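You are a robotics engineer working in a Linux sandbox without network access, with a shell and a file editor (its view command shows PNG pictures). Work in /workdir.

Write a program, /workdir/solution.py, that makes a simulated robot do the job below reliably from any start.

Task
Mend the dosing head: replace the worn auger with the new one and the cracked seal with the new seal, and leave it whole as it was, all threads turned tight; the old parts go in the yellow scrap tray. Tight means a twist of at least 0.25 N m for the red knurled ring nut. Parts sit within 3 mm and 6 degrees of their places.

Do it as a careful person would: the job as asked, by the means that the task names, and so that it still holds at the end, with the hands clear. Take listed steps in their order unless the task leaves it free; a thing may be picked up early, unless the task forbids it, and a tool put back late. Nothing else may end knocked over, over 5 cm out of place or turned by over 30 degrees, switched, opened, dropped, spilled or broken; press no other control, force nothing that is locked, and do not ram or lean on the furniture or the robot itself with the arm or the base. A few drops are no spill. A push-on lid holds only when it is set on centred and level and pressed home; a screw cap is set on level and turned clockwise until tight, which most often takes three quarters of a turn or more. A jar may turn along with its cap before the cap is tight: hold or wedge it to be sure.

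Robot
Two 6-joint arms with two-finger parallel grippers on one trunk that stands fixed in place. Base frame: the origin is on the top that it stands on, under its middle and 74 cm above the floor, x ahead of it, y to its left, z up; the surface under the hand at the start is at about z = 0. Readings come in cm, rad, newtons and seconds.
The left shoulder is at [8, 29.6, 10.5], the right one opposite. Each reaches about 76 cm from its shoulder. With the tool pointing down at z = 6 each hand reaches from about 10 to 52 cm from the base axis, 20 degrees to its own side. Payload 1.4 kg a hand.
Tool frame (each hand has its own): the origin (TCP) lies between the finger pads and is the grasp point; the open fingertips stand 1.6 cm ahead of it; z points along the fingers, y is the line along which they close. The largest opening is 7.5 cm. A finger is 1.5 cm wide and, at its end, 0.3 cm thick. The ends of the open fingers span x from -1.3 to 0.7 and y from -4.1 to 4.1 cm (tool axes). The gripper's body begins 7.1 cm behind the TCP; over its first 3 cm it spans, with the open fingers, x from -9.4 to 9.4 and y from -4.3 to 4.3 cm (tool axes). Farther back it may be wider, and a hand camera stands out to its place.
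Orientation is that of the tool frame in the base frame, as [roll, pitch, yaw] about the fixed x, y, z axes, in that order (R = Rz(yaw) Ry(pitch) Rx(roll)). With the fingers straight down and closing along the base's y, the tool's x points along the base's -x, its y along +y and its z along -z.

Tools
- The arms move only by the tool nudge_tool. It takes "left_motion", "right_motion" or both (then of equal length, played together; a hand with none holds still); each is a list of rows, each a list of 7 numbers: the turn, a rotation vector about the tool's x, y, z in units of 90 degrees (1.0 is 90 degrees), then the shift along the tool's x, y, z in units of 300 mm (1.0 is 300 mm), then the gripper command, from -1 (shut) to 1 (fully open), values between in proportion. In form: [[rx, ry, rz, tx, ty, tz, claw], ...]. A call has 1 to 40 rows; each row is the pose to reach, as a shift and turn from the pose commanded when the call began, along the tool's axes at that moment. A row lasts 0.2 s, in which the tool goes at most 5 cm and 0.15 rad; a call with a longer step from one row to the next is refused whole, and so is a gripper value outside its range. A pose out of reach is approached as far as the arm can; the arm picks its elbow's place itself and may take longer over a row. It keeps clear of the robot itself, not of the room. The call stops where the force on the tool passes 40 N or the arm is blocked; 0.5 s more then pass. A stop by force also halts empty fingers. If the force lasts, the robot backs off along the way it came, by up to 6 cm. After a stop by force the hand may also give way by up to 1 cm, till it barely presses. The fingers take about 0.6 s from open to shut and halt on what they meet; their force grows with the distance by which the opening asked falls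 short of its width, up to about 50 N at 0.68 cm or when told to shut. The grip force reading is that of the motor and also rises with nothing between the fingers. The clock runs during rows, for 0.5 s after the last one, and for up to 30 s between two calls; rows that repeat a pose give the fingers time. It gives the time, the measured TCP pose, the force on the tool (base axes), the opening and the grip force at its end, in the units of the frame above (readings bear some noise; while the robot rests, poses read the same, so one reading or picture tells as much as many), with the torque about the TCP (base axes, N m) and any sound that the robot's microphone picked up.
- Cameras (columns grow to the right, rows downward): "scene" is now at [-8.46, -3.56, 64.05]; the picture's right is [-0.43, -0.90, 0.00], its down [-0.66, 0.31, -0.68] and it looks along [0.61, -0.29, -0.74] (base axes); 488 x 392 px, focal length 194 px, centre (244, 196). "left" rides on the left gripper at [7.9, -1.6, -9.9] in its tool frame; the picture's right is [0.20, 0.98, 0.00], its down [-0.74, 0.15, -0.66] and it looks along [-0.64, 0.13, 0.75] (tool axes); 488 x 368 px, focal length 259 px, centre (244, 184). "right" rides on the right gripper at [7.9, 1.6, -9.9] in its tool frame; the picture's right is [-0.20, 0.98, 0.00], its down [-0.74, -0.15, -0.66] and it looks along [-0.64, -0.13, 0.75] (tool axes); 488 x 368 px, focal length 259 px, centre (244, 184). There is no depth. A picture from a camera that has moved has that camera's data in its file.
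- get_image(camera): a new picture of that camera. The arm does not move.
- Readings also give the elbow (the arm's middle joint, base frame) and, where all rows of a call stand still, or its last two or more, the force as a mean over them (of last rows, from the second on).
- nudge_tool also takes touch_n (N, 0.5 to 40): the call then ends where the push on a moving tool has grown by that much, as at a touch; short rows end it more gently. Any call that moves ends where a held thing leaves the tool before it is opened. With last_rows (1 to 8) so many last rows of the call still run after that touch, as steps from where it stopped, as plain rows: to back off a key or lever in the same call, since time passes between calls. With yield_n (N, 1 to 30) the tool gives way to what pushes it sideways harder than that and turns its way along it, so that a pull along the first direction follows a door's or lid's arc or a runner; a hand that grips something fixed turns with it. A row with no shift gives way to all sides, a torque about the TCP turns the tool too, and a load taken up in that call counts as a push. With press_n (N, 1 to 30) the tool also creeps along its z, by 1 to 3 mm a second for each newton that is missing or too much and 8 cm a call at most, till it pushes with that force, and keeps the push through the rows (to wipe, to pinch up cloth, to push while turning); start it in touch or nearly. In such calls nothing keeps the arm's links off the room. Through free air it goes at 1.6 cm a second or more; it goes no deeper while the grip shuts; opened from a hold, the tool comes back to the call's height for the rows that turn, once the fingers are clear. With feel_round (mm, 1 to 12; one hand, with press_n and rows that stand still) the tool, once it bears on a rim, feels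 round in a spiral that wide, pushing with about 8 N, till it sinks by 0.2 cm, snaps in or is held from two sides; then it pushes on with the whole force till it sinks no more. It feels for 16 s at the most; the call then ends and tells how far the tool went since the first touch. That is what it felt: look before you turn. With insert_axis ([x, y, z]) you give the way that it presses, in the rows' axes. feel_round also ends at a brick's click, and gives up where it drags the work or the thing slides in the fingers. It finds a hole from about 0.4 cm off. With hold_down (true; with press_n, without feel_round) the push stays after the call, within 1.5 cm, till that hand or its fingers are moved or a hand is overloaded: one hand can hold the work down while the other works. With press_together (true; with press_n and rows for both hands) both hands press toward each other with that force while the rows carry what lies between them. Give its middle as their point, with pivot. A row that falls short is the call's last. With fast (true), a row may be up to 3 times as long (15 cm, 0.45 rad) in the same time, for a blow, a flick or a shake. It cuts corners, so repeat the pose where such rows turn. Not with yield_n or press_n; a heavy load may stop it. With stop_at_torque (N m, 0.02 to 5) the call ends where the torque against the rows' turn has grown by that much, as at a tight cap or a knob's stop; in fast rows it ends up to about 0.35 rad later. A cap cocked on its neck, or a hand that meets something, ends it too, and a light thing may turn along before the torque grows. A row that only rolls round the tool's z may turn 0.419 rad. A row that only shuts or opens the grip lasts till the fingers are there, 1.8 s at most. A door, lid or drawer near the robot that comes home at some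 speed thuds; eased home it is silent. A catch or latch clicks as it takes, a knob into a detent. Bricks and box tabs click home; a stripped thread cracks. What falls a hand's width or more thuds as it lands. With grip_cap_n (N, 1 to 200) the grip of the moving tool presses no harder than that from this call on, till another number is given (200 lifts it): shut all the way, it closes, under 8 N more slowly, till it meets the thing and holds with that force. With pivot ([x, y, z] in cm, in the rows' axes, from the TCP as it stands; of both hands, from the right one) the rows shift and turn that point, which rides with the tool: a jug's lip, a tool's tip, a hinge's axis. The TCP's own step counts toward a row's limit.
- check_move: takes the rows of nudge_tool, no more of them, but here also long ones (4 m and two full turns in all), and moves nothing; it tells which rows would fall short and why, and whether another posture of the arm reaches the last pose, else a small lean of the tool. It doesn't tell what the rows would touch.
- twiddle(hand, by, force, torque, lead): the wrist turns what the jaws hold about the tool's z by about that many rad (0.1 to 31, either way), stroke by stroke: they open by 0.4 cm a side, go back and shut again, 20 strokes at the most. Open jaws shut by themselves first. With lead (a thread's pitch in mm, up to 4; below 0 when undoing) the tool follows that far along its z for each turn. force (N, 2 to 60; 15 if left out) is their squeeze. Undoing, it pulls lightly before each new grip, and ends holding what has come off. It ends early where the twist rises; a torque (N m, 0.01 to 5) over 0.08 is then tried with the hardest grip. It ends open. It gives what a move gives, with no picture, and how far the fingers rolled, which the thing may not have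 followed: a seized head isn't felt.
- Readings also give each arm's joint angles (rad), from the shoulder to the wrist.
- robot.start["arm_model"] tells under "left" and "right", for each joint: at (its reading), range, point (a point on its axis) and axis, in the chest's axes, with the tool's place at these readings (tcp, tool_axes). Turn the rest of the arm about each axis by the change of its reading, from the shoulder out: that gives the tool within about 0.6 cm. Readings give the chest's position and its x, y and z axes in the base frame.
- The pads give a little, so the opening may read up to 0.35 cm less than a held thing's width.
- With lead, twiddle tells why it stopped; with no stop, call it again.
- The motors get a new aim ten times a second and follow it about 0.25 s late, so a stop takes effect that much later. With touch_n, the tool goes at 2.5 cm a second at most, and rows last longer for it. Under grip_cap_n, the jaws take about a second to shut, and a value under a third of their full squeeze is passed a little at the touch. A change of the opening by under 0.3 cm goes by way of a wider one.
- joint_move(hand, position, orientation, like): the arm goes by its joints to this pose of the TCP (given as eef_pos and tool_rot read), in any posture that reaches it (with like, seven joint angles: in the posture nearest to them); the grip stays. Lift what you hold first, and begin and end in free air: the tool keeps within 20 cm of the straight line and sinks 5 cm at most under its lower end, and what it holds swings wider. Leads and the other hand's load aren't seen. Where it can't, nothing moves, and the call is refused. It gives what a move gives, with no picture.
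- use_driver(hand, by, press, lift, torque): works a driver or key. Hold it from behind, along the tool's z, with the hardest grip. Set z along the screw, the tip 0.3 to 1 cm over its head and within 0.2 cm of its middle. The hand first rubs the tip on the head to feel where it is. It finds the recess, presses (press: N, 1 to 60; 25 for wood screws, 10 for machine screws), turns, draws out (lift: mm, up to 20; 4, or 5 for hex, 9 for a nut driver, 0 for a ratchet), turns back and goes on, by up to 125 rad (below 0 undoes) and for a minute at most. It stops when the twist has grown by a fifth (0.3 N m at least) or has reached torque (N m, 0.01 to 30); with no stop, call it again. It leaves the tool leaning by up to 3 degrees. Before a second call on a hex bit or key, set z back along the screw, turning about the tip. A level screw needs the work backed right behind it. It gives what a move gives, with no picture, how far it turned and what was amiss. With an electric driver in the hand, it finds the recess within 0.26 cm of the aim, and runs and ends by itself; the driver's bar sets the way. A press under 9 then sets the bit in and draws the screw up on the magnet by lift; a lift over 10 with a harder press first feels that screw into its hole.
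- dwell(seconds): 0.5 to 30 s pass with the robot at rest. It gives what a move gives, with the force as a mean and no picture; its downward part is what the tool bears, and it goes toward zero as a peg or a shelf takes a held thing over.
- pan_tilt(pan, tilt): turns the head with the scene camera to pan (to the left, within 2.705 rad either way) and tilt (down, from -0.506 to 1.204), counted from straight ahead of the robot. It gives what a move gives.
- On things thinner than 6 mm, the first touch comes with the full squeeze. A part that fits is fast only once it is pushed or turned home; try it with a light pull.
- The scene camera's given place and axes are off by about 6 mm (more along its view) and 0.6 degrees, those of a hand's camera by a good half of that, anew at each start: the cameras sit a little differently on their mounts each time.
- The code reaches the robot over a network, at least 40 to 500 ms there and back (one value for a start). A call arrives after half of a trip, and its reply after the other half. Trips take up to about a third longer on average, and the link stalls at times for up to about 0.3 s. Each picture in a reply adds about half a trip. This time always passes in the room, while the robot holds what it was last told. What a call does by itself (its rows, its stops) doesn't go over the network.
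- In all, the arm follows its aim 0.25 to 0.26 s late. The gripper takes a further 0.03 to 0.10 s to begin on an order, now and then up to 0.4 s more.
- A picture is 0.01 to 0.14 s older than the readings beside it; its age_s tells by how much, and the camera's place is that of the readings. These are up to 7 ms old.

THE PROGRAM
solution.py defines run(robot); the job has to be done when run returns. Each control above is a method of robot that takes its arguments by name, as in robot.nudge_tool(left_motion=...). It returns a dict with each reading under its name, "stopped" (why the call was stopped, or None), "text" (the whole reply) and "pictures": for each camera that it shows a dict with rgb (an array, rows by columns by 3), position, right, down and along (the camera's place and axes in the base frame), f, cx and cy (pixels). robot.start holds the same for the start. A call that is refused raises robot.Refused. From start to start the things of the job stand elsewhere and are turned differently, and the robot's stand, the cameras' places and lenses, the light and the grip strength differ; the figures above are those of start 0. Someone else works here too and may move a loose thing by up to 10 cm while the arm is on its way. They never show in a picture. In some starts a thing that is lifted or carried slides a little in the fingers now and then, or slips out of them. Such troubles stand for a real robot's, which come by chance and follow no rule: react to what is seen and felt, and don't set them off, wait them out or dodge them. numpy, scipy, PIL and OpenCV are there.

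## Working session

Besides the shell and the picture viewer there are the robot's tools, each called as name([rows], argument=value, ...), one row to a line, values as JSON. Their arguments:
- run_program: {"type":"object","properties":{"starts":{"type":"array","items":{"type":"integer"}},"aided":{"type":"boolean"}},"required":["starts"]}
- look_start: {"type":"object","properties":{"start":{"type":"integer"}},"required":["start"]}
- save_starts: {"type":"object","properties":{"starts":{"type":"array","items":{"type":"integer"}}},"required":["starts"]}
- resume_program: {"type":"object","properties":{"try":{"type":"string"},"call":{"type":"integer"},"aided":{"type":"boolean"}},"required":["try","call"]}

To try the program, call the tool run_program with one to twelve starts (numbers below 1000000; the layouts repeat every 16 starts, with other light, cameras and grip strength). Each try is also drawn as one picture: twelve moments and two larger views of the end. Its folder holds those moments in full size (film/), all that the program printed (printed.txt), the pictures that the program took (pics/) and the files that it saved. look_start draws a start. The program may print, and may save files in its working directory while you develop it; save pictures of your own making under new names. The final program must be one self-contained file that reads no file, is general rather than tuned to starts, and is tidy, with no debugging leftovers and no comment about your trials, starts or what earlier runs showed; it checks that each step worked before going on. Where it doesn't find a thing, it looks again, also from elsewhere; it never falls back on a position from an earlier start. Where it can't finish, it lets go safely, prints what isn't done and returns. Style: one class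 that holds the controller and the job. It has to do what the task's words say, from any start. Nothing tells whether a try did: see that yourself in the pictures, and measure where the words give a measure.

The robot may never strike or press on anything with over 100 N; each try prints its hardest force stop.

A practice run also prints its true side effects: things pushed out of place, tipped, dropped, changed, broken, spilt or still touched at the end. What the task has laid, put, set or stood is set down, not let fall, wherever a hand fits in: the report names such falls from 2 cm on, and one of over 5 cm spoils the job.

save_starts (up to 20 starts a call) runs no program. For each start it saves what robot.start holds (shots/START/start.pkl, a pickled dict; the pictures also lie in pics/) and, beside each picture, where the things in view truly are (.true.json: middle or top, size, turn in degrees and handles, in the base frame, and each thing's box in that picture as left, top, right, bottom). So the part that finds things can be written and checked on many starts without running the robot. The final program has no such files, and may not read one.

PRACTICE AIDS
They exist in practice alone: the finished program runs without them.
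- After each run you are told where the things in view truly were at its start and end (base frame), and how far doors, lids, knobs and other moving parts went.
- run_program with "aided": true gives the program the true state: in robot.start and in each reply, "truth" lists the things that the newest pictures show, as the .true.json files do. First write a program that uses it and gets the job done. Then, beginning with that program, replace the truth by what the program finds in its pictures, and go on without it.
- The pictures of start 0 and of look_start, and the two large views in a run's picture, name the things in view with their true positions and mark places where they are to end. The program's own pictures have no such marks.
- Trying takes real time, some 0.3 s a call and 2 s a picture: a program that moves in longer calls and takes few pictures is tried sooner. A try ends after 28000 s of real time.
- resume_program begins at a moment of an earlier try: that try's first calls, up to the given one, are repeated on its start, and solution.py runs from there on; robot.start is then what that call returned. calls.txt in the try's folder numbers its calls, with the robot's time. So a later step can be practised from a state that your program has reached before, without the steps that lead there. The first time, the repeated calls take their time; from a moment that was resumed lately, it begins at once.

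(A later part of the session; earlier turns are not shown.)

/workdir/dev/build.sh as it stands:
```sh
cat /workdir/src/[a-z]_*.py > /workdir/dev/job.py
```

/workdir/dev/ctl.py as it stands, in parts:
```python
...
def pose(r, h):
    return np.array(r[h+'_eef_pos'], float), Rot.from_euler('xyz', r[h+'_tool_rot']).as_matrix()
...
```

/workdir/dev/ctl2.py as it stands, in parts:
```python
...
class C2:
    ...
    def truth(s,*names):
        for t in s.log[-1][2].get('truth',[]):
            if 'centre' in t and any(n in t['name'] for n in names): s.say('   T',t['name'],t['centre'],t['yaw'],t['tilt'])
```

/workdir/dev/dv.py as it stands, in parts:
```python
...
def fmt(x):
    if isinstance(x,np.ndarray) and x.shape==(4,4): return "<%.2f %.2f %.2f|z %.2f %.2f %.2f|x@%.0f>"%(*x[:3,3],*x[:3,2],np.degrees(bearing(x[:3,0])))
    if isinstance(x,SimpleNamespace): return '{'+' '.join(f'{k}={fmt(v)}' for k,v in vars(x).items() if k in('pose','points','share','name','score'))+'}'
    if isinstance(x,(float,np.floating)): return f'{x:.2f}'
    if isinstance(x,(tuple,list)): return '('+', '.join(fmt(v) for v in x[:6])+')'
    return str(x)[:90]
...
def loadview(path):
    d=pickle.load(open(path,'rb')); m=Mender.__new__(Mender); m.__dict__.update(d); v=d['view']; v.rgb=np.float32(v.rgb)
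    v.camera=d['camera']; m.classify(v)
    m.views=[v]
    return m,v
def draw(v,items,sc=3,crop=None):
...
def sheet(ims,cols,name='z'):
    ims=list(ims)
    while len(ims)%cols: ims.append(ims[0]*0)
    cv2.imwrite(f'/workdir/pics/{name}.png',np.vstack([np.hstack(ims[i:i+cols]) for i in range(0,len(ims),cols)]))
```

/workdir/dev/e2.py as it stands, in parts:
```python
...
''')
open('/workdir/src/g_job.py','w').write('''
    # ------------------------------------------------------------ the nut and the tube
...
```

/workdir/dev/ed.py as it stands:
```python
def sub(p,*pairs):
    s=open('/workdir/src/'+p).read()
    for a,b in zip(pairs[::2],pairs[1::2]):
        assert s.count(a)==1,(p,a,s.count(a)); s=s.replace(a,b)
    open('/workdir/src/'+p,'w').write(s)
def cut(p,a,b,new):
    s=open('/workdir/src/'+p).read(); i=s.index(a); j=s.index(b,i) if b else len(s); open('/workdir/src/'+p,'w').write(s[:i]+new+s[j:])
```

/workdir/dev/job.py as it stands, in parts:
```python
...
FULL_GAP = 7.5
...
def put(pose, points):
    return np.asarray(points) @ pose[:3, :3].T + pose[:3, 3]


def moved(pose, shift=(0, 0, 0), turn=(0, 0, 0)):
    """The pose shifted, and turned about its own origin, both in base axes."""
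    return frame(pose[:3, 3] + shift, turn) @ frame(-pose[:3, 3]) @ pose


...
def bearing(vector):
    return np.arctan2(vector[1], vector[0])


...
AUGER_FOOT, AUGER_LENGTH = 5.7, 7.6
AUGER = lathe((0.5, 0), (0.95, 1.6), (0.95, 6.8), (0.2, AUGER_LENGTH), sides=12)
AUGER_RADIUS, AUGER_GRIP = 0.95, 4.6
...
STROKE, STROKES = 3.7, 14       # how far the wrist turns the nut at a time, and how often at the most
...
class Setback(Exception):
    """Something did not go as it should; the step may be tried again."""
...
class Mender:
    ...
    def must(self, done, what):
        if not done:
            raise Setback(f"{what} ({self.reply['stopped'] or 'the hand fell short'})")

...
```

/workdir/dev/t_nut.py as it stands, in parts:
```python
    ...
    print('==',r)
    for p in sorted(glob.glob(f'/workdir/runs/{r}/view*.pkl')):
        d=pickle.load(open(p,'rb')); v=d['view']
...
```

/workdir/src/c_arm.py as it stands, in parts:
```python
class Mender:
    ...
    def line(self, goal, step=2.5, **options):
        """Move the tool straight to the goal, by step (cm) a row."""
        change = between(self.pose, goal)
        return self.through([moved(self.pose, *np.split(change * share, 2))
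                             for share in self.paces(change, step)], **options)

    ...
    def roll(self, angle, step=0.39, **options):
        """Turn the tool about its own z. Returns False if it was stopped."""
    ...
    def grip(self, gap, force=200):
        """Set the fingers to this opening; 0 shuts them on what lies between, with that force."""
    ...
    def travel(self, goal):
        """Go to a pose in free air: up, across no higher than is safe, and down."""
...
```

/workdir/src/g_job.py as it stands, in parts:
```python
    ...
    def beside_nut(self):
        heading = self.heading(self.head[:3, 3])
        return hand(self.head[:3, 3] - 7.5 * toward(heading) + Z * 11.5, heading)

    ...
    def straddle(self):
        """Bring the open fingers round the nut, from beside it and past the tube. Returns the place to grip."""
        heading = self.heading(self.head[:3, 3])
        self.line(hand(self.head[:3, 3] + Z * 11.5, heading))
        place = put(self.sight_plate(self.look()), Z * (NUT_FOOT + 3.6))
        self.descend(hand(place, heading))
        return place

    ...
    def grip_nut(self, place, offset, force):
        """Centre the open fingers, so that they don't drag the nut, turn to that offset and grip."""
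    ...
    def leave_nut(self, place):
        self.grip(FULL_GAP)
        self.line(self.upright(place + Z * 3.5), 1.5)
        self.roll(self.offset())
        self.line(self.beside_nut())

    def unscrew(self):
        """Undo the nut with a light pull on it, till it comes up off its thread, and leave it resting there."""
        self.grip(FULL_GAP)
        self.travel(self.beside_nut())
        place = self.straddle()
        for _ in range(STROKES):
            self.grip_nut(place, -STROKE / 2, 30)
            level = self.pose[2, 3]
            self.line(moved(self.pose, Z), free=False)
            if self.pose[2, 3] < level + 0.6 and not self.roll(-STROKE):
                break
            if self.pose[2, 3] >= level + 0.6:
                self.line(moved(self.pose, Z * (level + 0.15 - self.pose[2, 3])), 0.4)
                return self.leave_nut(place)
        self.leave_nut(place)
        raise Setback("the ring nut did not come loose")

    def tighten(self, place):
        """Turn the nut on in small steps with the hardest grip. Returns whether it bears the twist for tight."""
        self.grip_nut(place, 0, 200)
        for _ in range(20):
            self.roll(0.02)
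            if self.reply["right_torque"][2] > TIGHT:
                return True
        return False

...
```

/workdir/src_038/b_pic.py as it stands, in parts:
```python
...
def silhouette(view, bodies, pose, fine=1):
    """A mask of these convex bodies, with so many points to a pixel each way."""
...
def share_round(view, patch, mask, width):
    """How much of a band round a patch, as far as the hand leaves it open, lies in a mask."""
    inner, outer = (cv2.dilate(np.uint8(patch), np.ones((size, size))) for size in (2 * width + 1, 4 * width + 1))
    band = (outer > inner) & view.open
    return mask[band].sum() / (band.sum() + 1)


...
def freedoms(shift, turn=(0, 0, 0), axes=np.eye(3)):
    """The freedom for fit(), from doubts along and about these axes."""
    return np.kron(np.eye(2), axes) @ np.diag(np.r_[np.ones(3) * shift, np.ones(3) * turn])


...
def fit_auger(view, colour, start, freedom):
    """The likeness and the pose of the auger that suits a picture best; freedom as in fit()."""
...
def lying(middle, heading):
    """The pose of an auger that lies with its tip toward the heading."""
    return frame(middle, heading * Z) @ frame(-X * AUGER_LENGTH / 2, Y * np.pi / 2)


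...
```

```bash
cd /workdir/dev; python - <<'E'
from ed import *
cut('g_job.py','    def unscrew(self):','    def tighten(self','''    def nut_gives(self):
        """Pull lightly on the nut, and keep the pull. Returns whether the nut comes up."""
        level = self.pose[2, 3]
        self.line(moved(self.pose, Z), free=False)
        return self.pose[2, 3] > level + 0.5

    def unscrew(self):
        """Undo the nut till it comes up off its thread, and leave it resting there."""
        self.grip(FULL_GAP)
        self.travel(self.beside_nut())
        place = self.straddle()
        for _ in range(STROKES):
            self.grip_nut(place, -STROKE / 2, 30)
            level = self.pose[2, 3]
            free = self.nut_gives()
            if not free:
                self.must(self.roll(-STROKE), "the ring nut did not turn")
                free = self.pose[2, 3] > level + 0.5 and self.nut_gives()
            if free:
                self.line(moved(self.pose, Z * (level + 0.3 - self.pose[2, 3])), 0.4, free=False)
                return self.leave_nut(place)
        self.leave_nut(place)
        raise Setback("the ring nut did not come loose")

''')
E
cd ..; sh dev/build.sh; for r in 037_start48 037_start45 037_start26; do echo == $r; grep -vE "bear|land|    T |fine" runs/$r/dev.txt | cut -c1-190; done
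```

```text
== 037_start48
15 27s head <39.77 -27.23 0.00|z 0.00 0.00 1.00|x@-45>
15 27s SAVED 1
19 37s sight_plate -> <39.59 -27.34 0.38|z 0.00 0.00 1.00|x@-45>
67 123s grip <39.68 -27.19 12.95|z 0.50 0.04 -0.86|x@-176> F [2.19 0.14 1.33] T [0.02, 0.01, 0.03] gap 2.67
70 128s hold True <4.25 -0.00 7.21|z -0.50 0.00 -0.86|x@-126> -> <4.06 -0.03 7.21|z -0.50 -0.00 -0.86|x@-126>
75 139s touch 3 [ 0.36 -0.08  0.24] F [-1.2  1.2  7.5] T [-0.04, 0.26, -0.07]
75 139s let go tube <35.24 -42.00 6.11|z 0.48 -0.20 -0.86|x@157> F [-1.2  1.2  7.5] T [-0.04, 0.26, -0.07] gap 2.67
78 143s SAVED 2
82 152s grip <39.77 -27.29 11.83|z 0.77 0.06 -0.64|x@-175> F [-0.26  0.35  1.6 ] T [0.01, 0.08, -0.01] gap 1.8
88 163s touch 1 [0.26 0.13 0.84] F [0.  0.6 3.6] T [-0.1, 0.06, 0.04]
88 163s let go worn auger <30.27 -12.88 4.69|z -0.11 -0.12 -0.99|x@-135> F [0.  0.6 3.6] T [-0.1, 0.06, 0.04] gap 1.8
92 167s in_tray worn auger -> False
92 167s SETBACK Setback the worn auger is not in the scrap tray ['carry', 'scrap']
96 173s in_tray worn auger -> True
96 173s SAVED 3
99 180s roomiest -> (5.57, <39.87 -27.33 7.95|z 0.00 0.00 -1.00|x@-175>)
105 191s grip <39.82 -27.14 8.25|z 0.00 0.00 -1.00|x@-175> F [-0.5  -0.29  2.86] T [0.09, -0.01, 0.05] gap 4.12
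107 193s hold True <0.22 0.00 1.92|z 0.03 -0.00 -1.00|x@-130> -> <0.06 -0.02 1.92|z 0.03 0.00 -1.00|x@-130>
111 202s touch 3 [0.13 0.07 0.3 ] F [ 1.2 -1.1  8.9] T [-0.11, -0.03, -0.02]
111 202s let go brass ring <24.73 -44.99 2.22|z -0.02 0.02 -1.00|x@141> F [ 1.2 -1.1  8.9] T [-0.11, -0.03, -0.02] gap 4.12
114 206s SAVED 4
117 211s roomiest -> (5.64, <39.70 -27.23 7.39|z 0.00 0.00 -1.00|x@-175>)
121 218s grip <39.85 -27.18 7.52|z 0.00 0.00 -1.00|x@-176> F [-0.27  0.08  2.95] T [0.08, 0.06, 0.01] gap 4.09
123 220s hold True <0.20 0.00 1.83|z 0.02 -0.00 -1.00|x@-130> -> <0.13 -0.00 1.83|z 0.02 0.00 -1.00|x@-130>
128 228s touch 2 [0.19 0.23 0.55] F [0.6 0.4 6.9] T [0.1, 0.14, 0.02]
128 228s let go cracked seal <24.73 -10.11 2.82|z 0.01 0.01 -1.00|x@-135> F [0.6 0.4 6.9] T [0.1, 0.14, 0.02] gap 4.09
132 233s in_tray cracked seal -> True
132 233s SAVED 5
135 239s roomiest -> (5.62, <28.81 -34.62 1.84|z 0.00 0.00 -1.00|x@-162>)
143 253s touch 4 [-0.1  -0.01 -0.1 ] F [ 0.4  1.7 11.1] T [-0.18, 0.02, 0.0]
145 256s grip <28.82 -34.71 1.92|z -0.00 -0.00 -1.00|x@-162> F [-0.22  0.55  6.1 ] T [-0.08, 0.04, 0.03] gap 4.02
147 258s hold True <0.04 0.00 1.58|z 0.01 0.00 -1.00|x@-162> -> <0.02 0.00 1.58|z 0.01 0.00 -1.00|x@-162>
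149 261s hold True <0.02 0.00 1.58|z 0.01 0.00 -1.00|x@-162> -> <0.02 -0.01 1.58|z 0.01 -0.00 -1.00|x@-162>
149 261s sight_plate -> <39.59 -27.21 0.39|z 0.00 0.00 1.00|x@-45>
155 274s let go new seal <39.70 -27.37 7.29|z -0.00 -0.00 -1.00|x@-176> F [2.3 0.  9.8] T [0.14, -0.02, 0.11] gap 4.01
159 278s SAVED 6
162 283s roomiest -> (5.63, <24.64 -45.11 1.72|z 0.00 -0.00 -1.00|x@126>)
169 295s touch 3 [ 0.08 -0.02  0.18] F [0.7 0.2 6. ] T [-0.03, 0.16, -0.02]
171 297s grip <24.64 -45.07 2.08|z -0.00 -0.01 -1.00|x@127> F [ 0.31 -1.24  3.94] T [0.07, 0.04, 0.05] gap 4.06
173 299s hold True <0.22 0.00 1.58|z -0.02 -0.00 -1.00|x@-145> -> <0.27 -0.00 1.58|z -0.02 0.00 -1.00|x@-145>
175 304s hold True <0.27 -0.00 1.58|z -0.02 0.00 -1.00|x@-145> -> <0.23 -0.01 1.59|z -0.02 0.00 -1.00|x@-145>
175 304s sight_plate -> <39.60 -27.21 0.37|z 0.00 0.00 1.00|x@-45>
182 317s let go brass ring <39.90 -27.08 8.21|z 0.03 0.01 -1.00|x@-174> F [ 3.1 -0.8  6.4] T [0.03, 0.21, -0.03] gap 4.06
186 322s SAVED 7
195 341s roomiest -> (3.20, <59.44 -36.95 2.09|z 0.50 -0.02 -0.87|x@178>)
203 355s touch 3 [0.13 0.09 0.35] F [-1.1  0.   4.5] T [-0.07, 0.05, -0.01]
205 357s grip <59.37 -37.26 2.47|z 0.51 -0.02 -0.86|x@178> F [-0.23 -0.21  3.07] T [0.0, 0.1, 0.0] gap 1.78
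207 359s hold True <2.70 0.00 -0.64|z -0.86 -0.00 0.51|x@-0> -> <3.44 -0.04 -1.09|z -0.86 0.00 0.51|x@-0>
207 359s roomiest -> (4.20, <45.60 -43.24 1.75|z -0.16 -0.48 -0.86|x@71>)
210 372s touch 2 [ 0.59 -0.34  0.66] F [1.5 0.3 5.5] T [0.04, 0.13, -0.02]
210 372s let go new auger <46.20 -43.58 2.41|z -0.14 -0.49 -0.86|x@70> F [1.5 0.3 5.5] T [0.04, 0.13, -0.02] gap 1.78
216 383s roomiest -> (4.20, <46.86 -46.24 1.98|z 0.16 0.47 -0.87|x@71>)
222 397s touch 2 [-0.07 -0.01  0.63] F [-0.2 -2.7  5.8] T [-0.01, 0.12, 0.1]
222 397s SETBACK Setback the hand met something on its way down (the hand fell short) ['seat_auger', 'pick_auger', 'close_on', 'touch_down', 'touch_down', 'must']
228 410s roomiest -> (4.20, <47.08 -45.96 1.90|z 0.15 0.48 -0.87|x@72>)
234 425s touch 2 [ 0.07 -0.09  0.69] F [-0.6 -2.5  6.5] T [-0.04, 0.1, 0.09]
234 425s SETBACK Setback the hand met something on its way down (the hand fell short) ['pick_auger', 'close_on', 'touch_down', 'touch_down', 'must']
240 435s roomiest -> (4.20, <46.85 -46.18 1.87|z 0.16 0.47 -0.87|x@72>)
247 450s touch 3 [ 0.08 -0.16  0.42] F [-0.6 -2.6  4.4] T [-0.02, 0.17, 0.13]
249 452s grip <46.81 -45.59 2.54|z 0.16 0.48 -0.86|x@72> F [-1.72  0.28  1.45] T [-0.01, 0.05, 0.02] gap 1.8
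251 454s hold True <4.08 0.00 3.17|z -0.87 0.00 -0.50|x@-179> -> <3.89 -0.12 3.15|z -0.87 0.01 -0.50|x@-179>
254 464s sight_stack -> <39.84 -27.20 0.15|z -0.00 -0.00 1.00|x@-45>
270 503s let go new auger <39.21 -27.59 10.65|z 0.78 0.37 -0.50|x@-156> F [3.  0.1 2.2] T [0.0, 0.03, 0.05] gap 1.8
275 511s stands new auger -> True
275 511s SAVED 8
282 524s grip <35.40 -41.96 6.04|z 0.46 -0.19 -0.87|x@157> F [-0.29  0.17  3.64] T [-0.03, 0.15, 0.04] gap 2.71
285 528s hold True <4.20 -0.00 7.14|z -0.50 0.00 -0.87|x@154> -> <4.19 -0.06 7.14|z -0.50 0.00 -0.87|x@154>
288 540s let go tube <39.86 -27.35 12.87|z 0.51 0.04 -0.86|x@-176> F [-0.4  1.1  3.3] T [0.01, 0.23, 0.02] gap 2.71
294 549s nut_rise -> 0.60
296 551s sight_plate -> <39.59 -27.33 0.37|z 0.00 0.00 1.00|x@-45>
334 648s roll 0.91 of 3.70 z 8.27 T [-0.07, -0.14, -0.18] 5.73 stopped in row 8 (right hand): the torque grew by the amount asked; the commanded pose is 
338 654s grip <39.48 -27.44 8.45|z -0.01 0.01 -1.00|x@-169> F [-1.18  0.61  0.05] T [-0.03, -0.04, 0.02] gap 5.66
361 680s nut_rise -> -0.03
361 680s SAVED 9
362 684s SAVED 10
== 037_start45
15 25s head <33.05 -20.67 0.00|z 0.00 0.00 1.00|x@-45>
15 25s SAVED 1
19 34s sight_plate -> <32.91 -20.77 0.17|z 0.00 0.00 1.00|x@-45>
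67 113s grip <33.12 -20.77 12.76|z 0.48 0.17 -0.86|x@-161> F [1.64 0.94 1.49] T [-0.01, 0.02, 0.0] gap 2.67
69 116s let go tube <32.97 -20.82 13.27|z 0.47 0.17 -0.86|x@-161> F [ 2.6  0.4 -1.1] T [0.0, 0.04, 0.01] gap 2.64
71 118s SETBACK Setback the tube would not come off ['pick_tube', 'draw_off']
77 127s sight_plate -> <32.90 -20.80 0.19|z 0.00 0.00 1.00|x@-45>
102 171s grip <33.04 -20.82 12.94|z 0.47 0.17 -0.86|x@-161> F [-0.29  0.04  1.81] T [-0.09, 0.07, -0.01] gap 2.63
105 175s hold True <4.15 0.00 7.33|z -0.50 -0.00 -0.86|x@-113> -> <4.13 0.06 7.33|z -0.50 0.00 -0.86|x@-113>
110 187s touch 3 [ 0.21 -0.06  0.25] F [-1.4  2.   6.3] T [0.08, 0.23, -0.01]
110 187s let go tube <24.61 -45.05 6.26|z 0.40 -0.32 -0.86|x@141> F [-1.4  2.   6.3] T [0.08, 0.23, -0.01] gap 2.63
113 190s SAVED 2
117 199s grip <33.14 -20.72 11.61|z 0.72 0.24 -0.65|x@-160> F [-0.68  0.27  1.32] T [0.0, 0.08, -0.03] gap 1.78
124 211s touch 2 [ 0.15 -0.24  0.58] F [1.5 2.5 6.2] T [-0.22, 0.11, 0.02]
124 211s let go worn auger <19.15 -1.48 4.35|z -0.13 -0.13 -0.98|x@-135> F [1.5 2.5 6.2] T [-0.22, 0.11, 0.02] gap 1.78
128 215s in_tray worn auger -> False
128 215s SETBACK Setback the worn auger is not in the scrap tray ['carry', 'scrap']
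132 221s in_tray worn auger -> True
132 221s SAVED 3
135 228s roomiest -> (5.58, <33.11 -20.83 7.93|z 0.00 0.00 -1.00|x@-161>)
140 235s grip <33.02 -20.68 8.35|z 0.01 0.00 -1.00|x@-161> F [-0.22 -0.17  2.1 ] T [0.05, 0.03, 0.0] gap 4.02
142 237s hold True <0.17 0.00 1.99|z 0.01 0.00 -1.00|x@-116> -> <0.18 0.00 1.99|z 0.01 0.00 -1.00|x@-116>
146 244s touch 3 [0.08 0.08 0.37] F [0.2 0.2 6.6] T [-0.03, -0.04, 0.06]
146 244s let go brass ring <39.80 -34.47 2.36|z -0.01 0.00 -1.00|x@172> F [0.2 0.2 6.6] T [-0.03, -0.04, 0.06] gap 4.02
149 248s SAVED 4
152 253s roomiest -> (5.62, <33.00 -20.71 7.33|z 0.00 0.00 -1.00|x@-146>)
156 259s grip <33.23 -20.53 7.40|z 0.01 0.00 -1.00|x@-146> F [-0.2  -0.32  3.05] T [0.04, 0.01, 0.02] gap 4.11
158 260s hold True <0.38 0.00 1.94|z 0.00 -0.00 -1.00|x@-101> -> <0.35 -0.01 1.94|z 0.00 0.00 -1.00|x@-101>
163 267s touch 2 [ 0.27 -0.01  0.47] F [ 0.5 -0.7  7.6] T [0.07, 0.04, 0.05]
163 267s let go cracked seal <22.09 -6.57 2.82|z 0.01 -0.00 -1.00|x@-135> F [ 0.5 -0.7  7.6] T [0.07, 0.04, 0.05] gap 4.11
167 271s in_tray cracked seal -> True
167 271s SAVED 5
170 277s roomiest -> (5.59, <31.54 -38.58 1.78|z 0.00 -0.00 -1.00|x@176>)
178 289s touch 4 [-0.05  0.09 -0.04] F [0.  1.  5.2] T [-0.08, 0.05, 0.07]
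180 291s grip <31.45 -38.40 1.92|z -0.00 -0.01 -1.00|x@176> F [0.43 0.03 2.7 ] T [-0.06, 0.05, 0.01] gap 4.01
182 293s hold True <0.09 0.00 1.59|z 0.01 -0.00 -1.00|x@176> -> <0.04 -0.01 1.58|z 0.01 0.00 -1.00|x@176>
184 296s hold True <0.04 -0.01 1.58|z 0.01 0.00 -1.00|x@176> -> <0.04 -0.02 1.58|z 0.01 0.00 -1.00|x@176>
184 296s sight_plate -> <32.88 -20.68 0.19|z 0.00 0.00 1.00|x@-45>
192 311s let go new seal <32.99 -20.80 7.10|z -0.02 -0.00 -1.00|x@-162> F [0.9 0.2 9.2] T [0.13, -0.16, 0.09] gap 3.99
196 315s SAVED 6
199 319s roomiest -> (5.61, <39.77 -34.51 1.77|z 0.00 -0.00 -1.00|x@172>)
206 328s touch 4 [-0.03  0.09  0.01] F [1.  0.1 6.4] T [-0.19, 0.1, -0.02]
208 330s grip <39.78 -34.23 1.91|z 0.00 -0.00 -1.00|x@173> F [ 0.26 -0.1   2.7 ] T [0.01, 0.06, -0.03] gap 4.09
210 332s hold True <0.11 0.00 1.57|z 0.01 0.00 -1.00|x@-116> -> <0.10 -0.00 1.58|z 0.01 0.00 -1.00|x@-116>
212 335s hold True <0.10 -0.00 1.58|z 0.01 0.00 -1.00|x@-116> -> <0.09 -0.01 1.58|z 0.01 -0.00 -1.00|x@-116>
212 335s sight_plate -> <32.85 -20.70 0.26|z 0.00 0.00 1.00|x@-45>
223 353s let go brass ring <33.06 -20.86 7.90|z -0.01 -0.01 -1.00|x@-161> F [ 0.3 -1.   7.5] T [0.11, 0.0, 0.06] gap 4.06
227 357s SAVED 7
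230 361s roomiest -> (3.20, <44.30 -37.91 1.79|z 0.00 0.00 -1.00|x@-133>)
238 376s touch 4 [-0.05 -0.02 -0.03] F [1.8 1.1 8.5] T [0.06, -0.01, -0.01]
240 378s grip <44.26 -37.80 1.97|z -0.01 -0.01 -1.00|x@-133> F [ 0.32 -0.27  4.31] T [0.09, -0.07, -0.01] gap 1.81
242 379s hold True <3.84 0.00 0.72|z -1.00 -0.00 -0.01|x@167> -> <3.65 0.02 0.71|z -1.00 0.00 -0.01|x@167>
242 379s roomiest -> (4.20, <31.96 -37.38 1.61|z -0.01 0.01 -1.00|x@104>)
246 393s touch 3 [ 0.08 -0.07  0.25] F [-0.5 -1.   7.7] T [-0.18, 0.0, -0.03]
246 393s let go new auger <32.03 -37.45 1.86|z -0.00 0.01 -1.00|x@104> F [-0.5 -1.   7.7] T [-0.18, 0.0, -0.03] gap 1.81
252 402s roomiest -> (4.20, <32.35 -38.67 1.80|z -0.11 0.49 -0.87|x@103>)
261 418s touch 4 [-0.02 -0.02  0.1 ] F [ 1.4 -2.7  7. ] T [-0.04, 0.12, 0.16]
263 420s grip <32.04 -38.44 2.15|z -0.12 0.49 -0.86|x@102> F [-0.19 -1.66  3.81] T [-0.07, -0.01, 0.03] gap 1.8
265 421s hold True <4.00 0.00 3.09|z -0.87 0.00 -0.50|x@180> -> <4.07 -0.04 3.16|z -0.87 0.01 -0.50|x@180>
268 430s sight_stack -> <33.03 -20.71 0.12|z 0.00 -0.00 1.00|x@-45>
286 472s let go new auger <32.81 -21.47 10.79|z 0.53 0.69 -0.50|x@-129> F [-0.8  3.5 -0.1] T [0.04, -0.06, -0.01] gap 1.8
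291 480s stands new auger -> True
291 480s SAVED 8
299 493s grip <24.55 -44.91 6.18|z 0.39 -0.32 -0.87|x@141> F [-0.65  0.17  2.26] T [0.0, 0.09, 0.02] gap 2.65
302 497s hold True <4.14 -0.00 7.27|z -0.50 0.00 -0.87|x@137> -> <3.98 -0.06 7.27|z -0.50 -0.00 -0.87|x@137>
306 511s let go tube <32.90 -20.77 12.91|z 0.48 0.17 -0.86|x@-160> F [-0.4  0.5  4.1] T [-0.08, 0.19, -0.02] gap 2.65
312 519s nut_rise -> 0.56
314 521s sight_plate -> <32.89 -20.78 0.17|z 0.00 0.00 1.00|x@-45>
351 604s roll 0.85 of 3.70 z 8.12 T [-0.08, -0.13, -0.08] 5.79 stopped in row 7 (right hand): the torque grew by the amount asked; the commanded pose is 
355 609s grip <32.54 -21.07 8.17|z -0.05 -0.02 -1.00|x@-156> F [-2.34 -0.5   0.01] T [0.22, -0.03, -0.03] gap 5.71
371 625s nut_rise -> -0.02
371 625s SAVED 9
372 630s SAVED 10
== 037_start26
15 32s head <33.29 -20.25 0.00|z 0.00 0.00 1.00|x@-45>
15 32s SAVED 1
19 42s sight_plate -> <33.16 -20.33 0.16|z 0.00 0.00 1.00|x@-45>
66 138s grip <33.23 -20.26 12.91|z 0.48 0.17 -0.86|x@-161> F [1.68 0.01 1.28] T [0.0, 0.04, -0.01] gap 2.64
69 143s hold True <4.25 -0.00 7.20|z -0.51 0.00 -0.86|x@-113> -> <4.19 -0.00 7.20|z -0.51 0.00 -0.86|x@-113>
74 156s touch 3 [0.2  0.01 0.12] F [-2.9  0.9  8.2] T [0.0, 0.28, -0.07]
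74 156s let go tube <29.19 -35.98 6.05|z 0.50 -0.13 -0.86|x@165> F [-2.9  0.9  8.2] T [0.0, 0.28, -0.07] gap 2.64
77 161s SAVED 2
81 170s grip <33.35 -20.28 11.65|z 0.72 0.25 -0.65|x@-159> F [-0.82  0.06  1.67] T [-0.03, 0.1, 0.01] gap 1.8
88 185s touch 2 [ 0.06 -0.17  0.65] F [0.8 2.1 6.9] T [-0.2, 0.11, -0.02]
88 185s let go worn auger <18.81 -1.12 4.44|z -0.12 -0.13 -0.98|x@-135> F [0.8 2.1 6.9] T [-0.2, 0.11, -0.02] gap 1.8
92 189s in_tray worn auger -> True
92 189s SAVED 3
95 195s roomiest -> (5.60, <33.27 -20.49 8.21|z 0.00 0.00 -1.00|x@-161>)
101 208s grip <33.19 -20.22 8.22|z -0.00 -0.00 -1.00|x@-161> F [-0.44 -0.61  2.13] T [0.0, 0.01, 0.0] gap 4.01
103 210s hold True <0.17 0.00 1.78|z 0.02 -0.00 -1.00|x@-116> -> <0.13 0.01 1.78|z 0.02 0.00 -1.00|x@-116>
106 219s touch 2 [0.08 0.18 0.5 ] F [1.1 1.2 8.9] T [-0.16, -0.03, 0.01]
106 219s let go brass ring <24.72 -44.93 2.28|z -0.01 0.02 -1.00|x@141> F [1.1 1.2 8.9] T [-0.16, -0.03, 0.01] gap 4.01
109 224s SAVED 4
112 230s roomiest -> (5.64, <33.26 -20.30 7.36|z 0.00 0.00 -1.00|x@-160>)
116 238s grip <33.42 -20.31 7.49|z 0.01 0.00 -1.00|x@-161> F [0.97 0.77 3.71] T [0.06, 0.07, -0.07] gap 4.01
118 240s hold True <0.31 0.00 1.86|z 0.01 0.00 -1.00|x@-116> -> <0.30 0.01 1.86|z 0.01 -0.00 -1.00|x@-116>
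123 249s touch 2 [0.22 0.03 0.63] F [0.9 1.2 9.3] T [0.07, 0.09, -0.03]
123 249s let go cracked seal <21.50 -6.32 2.90|z 0.01 -0.00 -1.00|x@-135> F [0.9 1.2 9.3] T [0.07, 0.09, -0.03] gap 4.01
127 254s in_tray cracked seal -> True
127 254s SAVED 5
130 261s roomiest -> (5.63, <49.03 -18.33 2.05|z 0.17 -0.04 -0.98|x@165>)
137 274s touch 4 [ 0.09 -0.21 -0.13] F [0.  0.3 6.8] T [0.17, -0.01, 0.05]
139 277s grip <49.06 -18.43 2.06|z 0.17 -0.05 -0.98|x@165> F [-0.51  0.15  4.65] T [-0.01, 0.03, -0.02] gap 4.14
141 279s hold True <0.36 0.00 1.62|z -0.15 -0.00 -0.99|x@165> -> <0.24 -0.01 1.62|z -0.15 0.00 -0.99|x@165>
143 283s hold True <0.24 -0.01 1.62|z -0.15 0.00 -0.99|x@165> -> <0.23 -0.00 1.61|z -0.15 0.00 -0.99|x@165>
143 283s sight_plate -> <33.21 -20.20 0.17|z 0.00 0.00 1.00|x@-45>
167 332s let go new seal <33.15 -20.12 7.12|z 0.13 0.05 -0.99|x@-160> F [ 1.6 -0.8  8.6] T [0.06, -0.08, -0.04] gap 4.14
171 337s SAVED 6
174 343s roomiest -> (5.62, <24.65 -45.09 1.86|z 0.00 -0.00 -1.00|x@111>)
181 357s touch 4 [ 0.01 -0.09 -0.12] F [ 0.2 -0.2  8.2] T [-0.12, 0.18, 0.02]
183 360s grip <24.57 -44.98 1.92|z -0.01 -0.00 -1.00|x@111> F [ 0.4  -0.19  4.11] T [0.03, 0.03, 0.03] gap 4.01
185 362s hold True <0.22 0.00 1.58|z 0.01 0.00 -1.00|x@-146> -> <0.08 0.00 1.58|z 0.01 0.00 -1.00|x@-146>
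187 369s hold True <0.08 0.00 1.58|z 0.01 0.00 -1.00|x@-146> -> <0.04 -0.01 1.58|z 0.01 0.00 -1.00|x@-146>
187 369s sight_plate -> <33.11 -20.29 0.21|z 0.00 0.00 1.00|x@-45>
194 384s let go brass ring <33.24 -20.12 7.88|z -0.01 -0.00 -1.00|x@-160> F [1.4 0.4 6.5] T [0.09, 0.0, -0.06] gap 4.01
198 390s SAVED 7
209 422s roomiest -> (3.20, <54.02 -38.31 2.53|z 0.38 0.56 -0.74|x@-155>)
217 440s touch 4 [ 0.09 -0.17 -0.02] F [ 0.  -1.1  5. ] T [-0.05, 0.04, -0.06]
219 442s grip <54.51 -38.30 2.46|z 0.39 0.57 -0.73|x@-155> F [-1.91  0.84  2.09] T [0.03, -0.02, -0.05] gap 1.78
221 444s hold True <4.20 0.00 -1.87|z -0.76 -0.00 0.65|x@-24> -> <4.61 0.41 -2.05|z -0.76 -0.07 0.65|x@-23>
221 444s roomiest -> (4.20, <38.74 -41.36 2.32|z 0.05 -0.70 -0.72|x@63>)
226 462s touch 4 [ 0.28 -0.09  0.01] F [-1.   1.1  6.8] T [0.2, 0.04, 0.07]
226 462s let go new auger <39.03 -41.45 2.33|z 0.06 -0.70 -0.71|x@62> F [-1.   1.1  6.8] T [0.2, 0.04, 0.07] gap 1.78
232 474s roomiest -> (4.20, <39.90 -39.52 1.72|z -0.10 -0.49 -0.87|x@-101>)
238 490s touch 3 [ 0.16 -0.11  0.09] F [0.8 1.1 5.8] T [0.1, 0.15, -0.02]
240 492s grip <39.98 -39.65 2.06|z -0.10 -0.49 -0.86|x@-102> F [-0.41  1.66  3.88] T [0.01, 0.05, -0.03] gap 1.82
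242 494s hold True <3.90 0.00 3.08|z -0.87 -0.00 -0.50|x@179> -> <4.03 -0.16 3.20|z -0.87 0.02 -0.50|x@179>
245 505s sight_stack -> <33.28 -20.29 0.13|z 0.00 -0.00 1.00|x@-45>
259 540s let go new auger <32.72 -20.43 10.75|z 0.83 0.24 -0.50|x@-167> F [ 1.1 -1.2  3. ] T [-0.01, 0.01, 0.05] gap 1.82
264 549s stands new auger -> True
264 549s SAVED 8
271 563s grip <29.00 -35.90 6.01|z 0.48 -0.14 -0.87|x@165> F [-0.81 -0.44  2.06] T [0.01, 0.11, -0.03] gap 2.64
274 568s hold True <4.12 -0.00 7.12|z -0.51 0.00 -0.86|x@162> -> <4.09 -0.03 7.12|z -0.51 0.00 -0.86|x@162>
277 580s let go tube <33.11 -20.38 12.87|z 0.48 0.17 -0.86|x@-160> F [-1.   0.1  6. ] T [-0.03, 0.23, -0.02] gap 2.64
283 590s nut_rise -> 0.63
285 593s sight_plate -> <33.11 -20.26 0.18|z 0.00 0.00 1.00|x@-45>
323 702s roll 0.96 of 3.70 z 7.94 T [0.03, -0.01, -0.2] 5.7 stopped in row 8 (right hand): the torque grew by the amount asked; the commanded pose is 
327 707s grip <32.80 -20.63 7.95|z 0.01 0.02 -1.00|x@-157> F [-2.58  0.64 -0.39] T [-0.09, -0.17, 0.03] gap 5.65
346 733s nut_rise -> 0.04
346 733s SAVED 9
347 738s SAVED 10
```

```bash
cd /workdir/dev; cat ../src/b_pic.py; cat > t_tray.py <<'E'
from dv import *
ims=[]
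for p in ['037_start48/view092','037_start45/view128','037_start26/view092']:
    m,v=loadview('/workdir/runs/'+p+'.pkl'); part=m.worn; part.marks=AUGER
    start=part.pose
    middle, heading = put(start, Z * AUGER_LENGTH / 2), bearing(start[:3, 2])
    print(p,fmt(start),middle,[ (t['centre'],t['yaw'],t['tilt']) for k,t in v.truth.items() if 'worn' in k])
    middle[2]=AUGER_RADIUS+0.15
    its=[]
    for flip in (0,np.pi):
        s,pose=fit_auger(v, part.colour, lying(middle, heading + flip), freedoms((0.5, 0.5, 0.15), 0.12)[:, [0, 1, 2, 5]]); print('  ',s,fmt(pose),share_round(v, silhouette(v, [part.marks], pose), v.masks["yellow"], 5)); its.append(([AUGER],pose,(0,255,255) if flip else (255,0,0)))
    ims.append(draw(v,its,3,(middle,75)))
sheet(ims,3)
E
python t_tray.py
```

```text
# ---------------------------------------------------------------- pictures

def camera_pose(picture):
    pose = frame(picture["position"])
    axes = np.array([picture["right"], picture["down"], picture["along"]]).T
    pose[:3, :3] = Rotation.from_matrix(axes).as_matrix()
    return pose


def project(view, points):
    seen = put(inverse(view.pose), points)
    return view.centre + view.focal * seen[..., :2] / np.maximum(seen[..., 2:], 0.01)


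def on_level(view, pixels, height):
    """Where the lines of sight through these pixels meet the level plane at that height."""
    flat = (np.asarray(pixels, float) - view.centre) / view.focal
    rays = np.concatenate([flat, np.ones_like(flat[..., :1])], -1) @ view.pose[:3, :3].T
    eye = view.pose[:3, 3]
    return eye + rays * (height - eye[2]) / np.minimum(rays[..., 2:], -1e-3)


def sample(image, pixels):
    """The image's values at a rows by columns array of pixel places, 0 outside it."""
    pixels = np.clip(pixels - 0.5, -9, 9999).astype(np.float32)
    return cv2.remap(image.astype(np.float32), pixels[..., 0], pixels[..., 1], cv2.INTER_LINEAR)


def tints(rgb):
    """How much redder and bluer than green each pixel is, whatever its brightness."""
    level = np.log(cv2.GaussianBlur(rgb, (0, 0), 0.7) + 6)
    return level[..., 0] - level[..., 1], level[..., 2] - level[..., 1]


def colours(red, blue):
    """Masks of the materials, from tints counted from the table's own."""
    return {
        "table": (abs(red) < 0.1) & (abs(blue) < 0.16),
        "plate": (blue > 0.25) & (blue - red > 0.3),
        "blue": (blue > 0.64) & (red < -0.2),
        "red": (red > 0.65) & (blue > -0.2 - 0.6 * (red - 0.65)),
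        "reddish": (red > 0.38) & (blue > -0.22 - 0.6 * np.maximum(red - 0.65, 0)),
        "yellow": (blue < -0.45) & (red > 0.1) & (red < 0.7),
        "tan": (blue < -0.17) & (blue > -0.6) & (red > 0.2) & (red < 0.55),
        "rust": (blue < -0.2) & (red > 0.5) & (red < 1.1),
        "steel": (red > 0.09) & (red < 0.48) & (blue > -0.15) & (blue < 0.42),
    }


def silhouette(view, bodies, pose, fine=1):
    """A mask of these convex bodies, with so many points to a pixel each way."""
    mask = np.zeros(np.array(view.rgb.shape[:2]) * fine, np.uint8)
    for corners in bodies:
        pixels = np.clip(project(view, put(pose, corners)), -3000, 3000) * fine - 0.5
        cv2.fillConvexPoly(mask, cv2.convexHull(np.int32(pixels * 16)), 1, shift=4)
    return mask


def share_round(view, patch, mask, width):
    """How much of a band round a patch, as far as the hand leaves it open, lies in a mask."""
    inner, outer = (cv2.dilate(np.uint8(patch), np.ones((size, size))) for size in (2 * width + 1, 4 * width + 1))
    band = (outer > inner) & view.open
    return mask[band].sum() / (band.sum() + 1)


def outline(view, bodies, pose, spacing=2.0):
    """Points (in the part's frame) and outward normals along the outline of convex bodies."""
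    points, normals = [], []
    for corners in bodies:
        pixels = np.clip(project(view, put(pose, corners)), -3000, 3000)
        first = cv2.convexHull(pixels.astype(np.float32), returnPoints=False)[:, 0]
        second = np.roll(first, -1)
        sides = pixels[second] - pixels[first]
        lengths = norm(sides) + 1e-9
        places = np.arange(spacing / 2, lengths.sum(), spacing)
        side = np.searchsorted(lengths.cumsum(), places)
        rest = ((lengths.cumsum()[side] - places) / lengths[side])[:, None]
        points.append(corners[first[side]] * rest + corners[second[side]] * (1 - rest))
        normals.append(sides[side, ::-1] * [1, -1] / lengths[side, None])
    points, normals = np.vstack(points), np.vstack(normals)
    if len(bodies) > 1 and len(points):
        beyond = project(view, put(pose, points))[:, None] + normals[:, None] * [[0.8], [2.5]]
        outer = sample(silhouette(view, bodies, pose, 3), beyond * 3).max(1) < 0.5
        points, normals = points[outer], normals[outer]
    return points, normals


def edges_near(view, inside, outside, pixels, normals, reach):
    """Along each normal, the place where the inside mask gives way to the outside mask."""
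    steps = np.arange(-reach - 4, reach + 4.01, 0.5)
    lines = pixels[:, None] + normals[:, None] * steps[None, :, None]
    inner, outer, rgb = sample(inside, lines), sample(outside, lines), sample(view.rgb, lines)
    score = np.stack([inner[:, k - 6:k - 2].mean(1) * outer[:, k + 3:k + 7].mean(1)
                      - 0.15 * abs(inner[:, k] - 0.5) - 0.01 * abs(steps[k])
                      for k in range(8, len(steps) - 8)], 1)
    best = score.argmax(1) + 8
    ramp = rgb[np.arange(len(best))[:, None], best[:, None] + np.arange(-6, 7)]
    beyond = ramp[:, -2:].mean(1, keepdims=True)
    contrast = ramp[:, :2].mean(1, keepdims=True) - beyond
    share = ((ramp - beyond) * contrast).sum(2) / ((contrast ** 2).sum(2) + 1e-6)
    offset = steps[best] + (np.clip(share[:, 2:-2], -0.2, 1.2).sum(1) - 4.5) * 0.5
    return pixels + normals * offset[:, None], score.max(1) > 0.55


def fit(view, shapes, start, freedom, reaches=(6, 3, 2, 2)):
    """Move a part from its start pose till its outline lies on the picture's edges.

    shapes lists (convex bodies, mask inside, mask outside). The columns of freedom are the
    shifts and turns that the part may take, each as large as the doubt about it.
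    """
    amounts = np.zeros(freedom.shape[1])
    pose = start
    for reach in reaches:
        matches, count = [], 0
        for bodies, inside, outside in shapes:
            points, normals = outline(view, bodies, pose)
            if len(points) == 0:
                return SimpleNamespace(pose=start, points=0, share=0.0)
            pixels = project(view, put(pose, points))
            edges, found = edges_near(view, inside, outside, pixels, normals, reach)
            matches.append((points[found], normals[found], edges[found]))
            count += len(points)
        points, normals, edges = (np.vstack(column) for column in zip(*matches))
        for _ in range(4):
            world = put(pose, points)
            miss = ((project(view, world) - edges) * normals).sum(1)
            seen = put(inverse(view.pose), world)
            slope = np.c_[normals, -(normals * seen[:, :2]).sum(1) / seen[:, 2]]
            slope = (slope * view.focal / seen[:, 2:]) @ view.pose[:3, :3].T
            slope = np.c_[slope, np.cross(world - pose[:3, 3], slope)] @ freedom
            weighted = slope.T / (1 + (miss / max(0.5, reach / 4)) ** 2)
            certainty = weighted @ slope + np.eye(len(amounts))
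            amounts = amounts - np.linalg.solve(certainty, weighted @ miss + amounts)
            pose = moved(start, *np.split(freedom @ amounts, 2))
    good = int((abs(miss) < 0.8).sum())
    doubt = freedom @ np.linalg.solve(certainty, freedom.T)
    return SimpleNamespace(pose=pose, points=good, share=good / count, doubt=doubt)


def freedoms(shift, turn=(0, 0, 0), axes=np.eye(3)):
    """The freedom for fit(), from doubts along and about these axes."""
    return np.kron(np.eye(2), axes) @ np.diag(np.r_[np.ones(3) * shift, np.ones(3) * turn])


def likeness(view, colour, middles, axes):
    """How much the picture looks like an auger, for each of these middles and axes."""
    across = np.cross(axes, middles - view.pose[:3, 3])
    across /= norm(across)[:, None]

    def values(image, marks):
        along = axes[:, None] * (marks[:, :1] - AUGER_LENGTH / 2)
        pixels = project(view, middles[:, None] + along + across[:, None] * marks[:, 1:])
        return sample(cv2.blur(np.float32(image), (3, 3)), pixels)

    core = values(view.masks[colour] & view.open, AUGER_CORE).mean(1)
    rim = values(view.ground | ~view.open, AUGER_RIM).mean(1)
    light = values(view.light, AUGER_FLIGHTS).reshape(len(middles), -1, 3)
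    ripple = np.median(abs(np.diff(light, axis=1)).mean(2), 1)
    return core ** 2 * rim * np.minimum(1, ripple / 0.07)


def fit_auger(view, colour, start, freedom):
    """The likeness and the pose of the auger that suits a picture best; freedom as in fit()."""
    middle, amounts = start @ frame(Z * AUGER_LENGTH / 2), np.zeros(freedom.shape[1])
    for step in (1.2, 0.6, 0.4, 0.25, 0.25):
        trials = amounts + step * lattice(*[range(-2, 3)] * len(amounts))
        shifts, turns = np.split(trials @ freedom.T, 2, axis=1)
        scores = likeness(view, colour, middle[:3, 3] + shifts,
                          Rotation.from_rotvec(turns).apply(middle[:3, 2].copy()))
        amounts = np.average(trials, 0, np.exp(100 * scores - norm(trials) ** 2 / 2))
    return scores.max(), moved(middle, *np.split(freedom @ amounts, 2)) @ frame(-Z * AUGER_LENGTH / 2)


def lying(middle, heading):
    """The pose of an auger that lies with its tip toward the heading."""
    return frame(middle, heading * Z) @ frame(-X * AUGER_LENGTH / 2, Y * np.pi / 2)


def fingertip(views, guess):
    """The pixel of the fingertip near the guess; it is the same in all these views."""
    half, fine = 30, 6
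    u, v = guess.astype(int)
    patch = np.median([view.rgb[v - half:v + half, u - half:u + half].max(2) for view in views], 0)
    limit = np.percentile(patch, [4, 60]).mean()
    dark = cv2.resize(patch, None, fx=fine, fy=fine, interpolation=cv2.INTER_CUBIC) < limit
    labels = cv2.connectedComponents(dark.astype(np.uint8))[1]
    rows, columns = np.nonzero(labels == np.bincount(labels[-1], minlength=2)[1:].argmax() + 1)
    end = rows < rows.min() + 2 * fine
    return np.array([u - half + (columns[end].mean() + 0.5) / fine, v - half + rows.min() / fine])

037_start48/view092 <26.46 -16.57 1.61|z 0.62 0.61 0.50|x@-22> [ 28.8  -14.26   3.52] [([29.6, -14.9, 1.4], -45.0, 90)]
   0.38735232 <26.28 -17.83 1.12|z 0.70 0.72 0.00|x@46> 0.6985796948974224
   0.38136235 <31.99 -11.87 1.05|z -0.69 -0.72 0.00|x@-134> 0.662009672219237
037_start45/view128 <15.42 -5.03 1.45|z 0.62 0.61 0.50|x@-32> [17.76 -2.73  3.35] [([18.0, -2.7, 1.4], -47.0, 90)]
   0.3056961 <14.92 -5.79 1.11|z 0.70 0.71 0.00|x@45> 0.9922202274087373
   0.28497535 <21.14 0.13 1.06|z -0.74 -0.68 0.00|x@-137> 0.9779596977329975
037_start26/view092 <15.11 -4.71 1.48|z 0.61 0.61 0.51|x@-32> [17.44 -2.4   3.4 ] [([17.4, -2.8, 1.4], -45.0, 90)]
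   0.51895934 <14.65 -5.56 1.26|z 0.70 0.71 0.00|x@45> 0.9994103773584906
   0.46973005 <19.28 -0.14 1.19|z -0.62 -0.78 0.00|x@-129> 0.9864712514092446
```

View /workdir/pics/z.png

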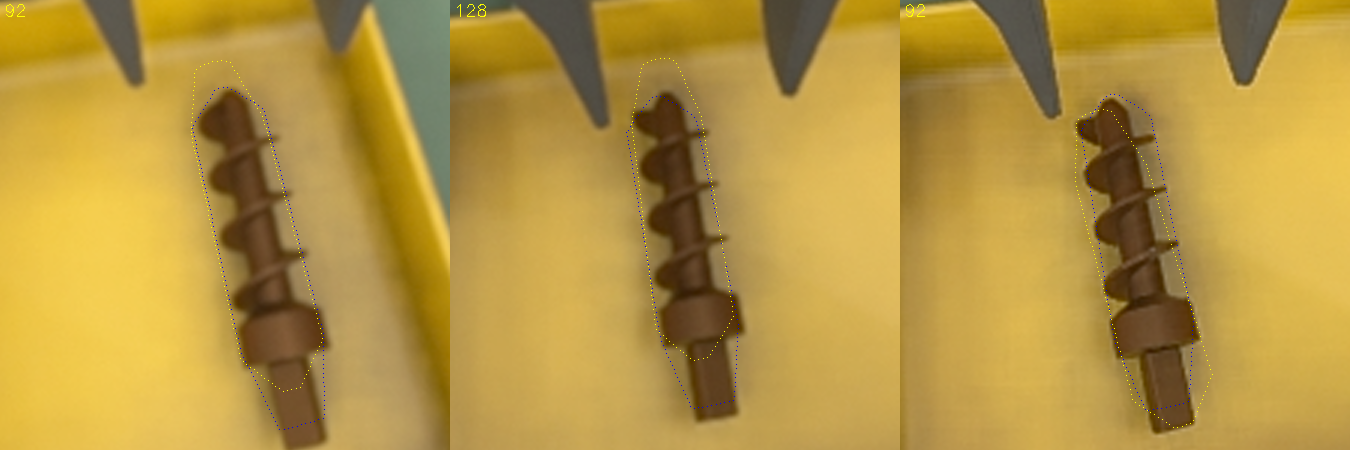

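```bash
cd /workdir/dev; cat > t_tray2.py <<'E'
from dv import *
ims=[]
for p in ['037_start48/view092','037_start45/view128','037_start26/view092']:
    m,v=loadview('/workdir/runs/'+p+'.pkl'); part=m.worn
    middle = put(part.pose, Z * AUGER_LENGTH / 2)
    im=np.zeros(v.rgb.shape,np.float32); im[v.ground]=(0,120,0); im[v.masks['yellow']&~v.ground]=(200,200,0); im[v.masks['rust']]=(255,0,0); im[v.masks['tan']&~v.masks['yellow']]=(150,100,200); im[~v.open]*=0.3
    v.rgb=im
    ims.append(draw(v,[],3,(middle,75)))
sheet(ims,3)
E
python t_tray2.py
```

```text
(no output)
```

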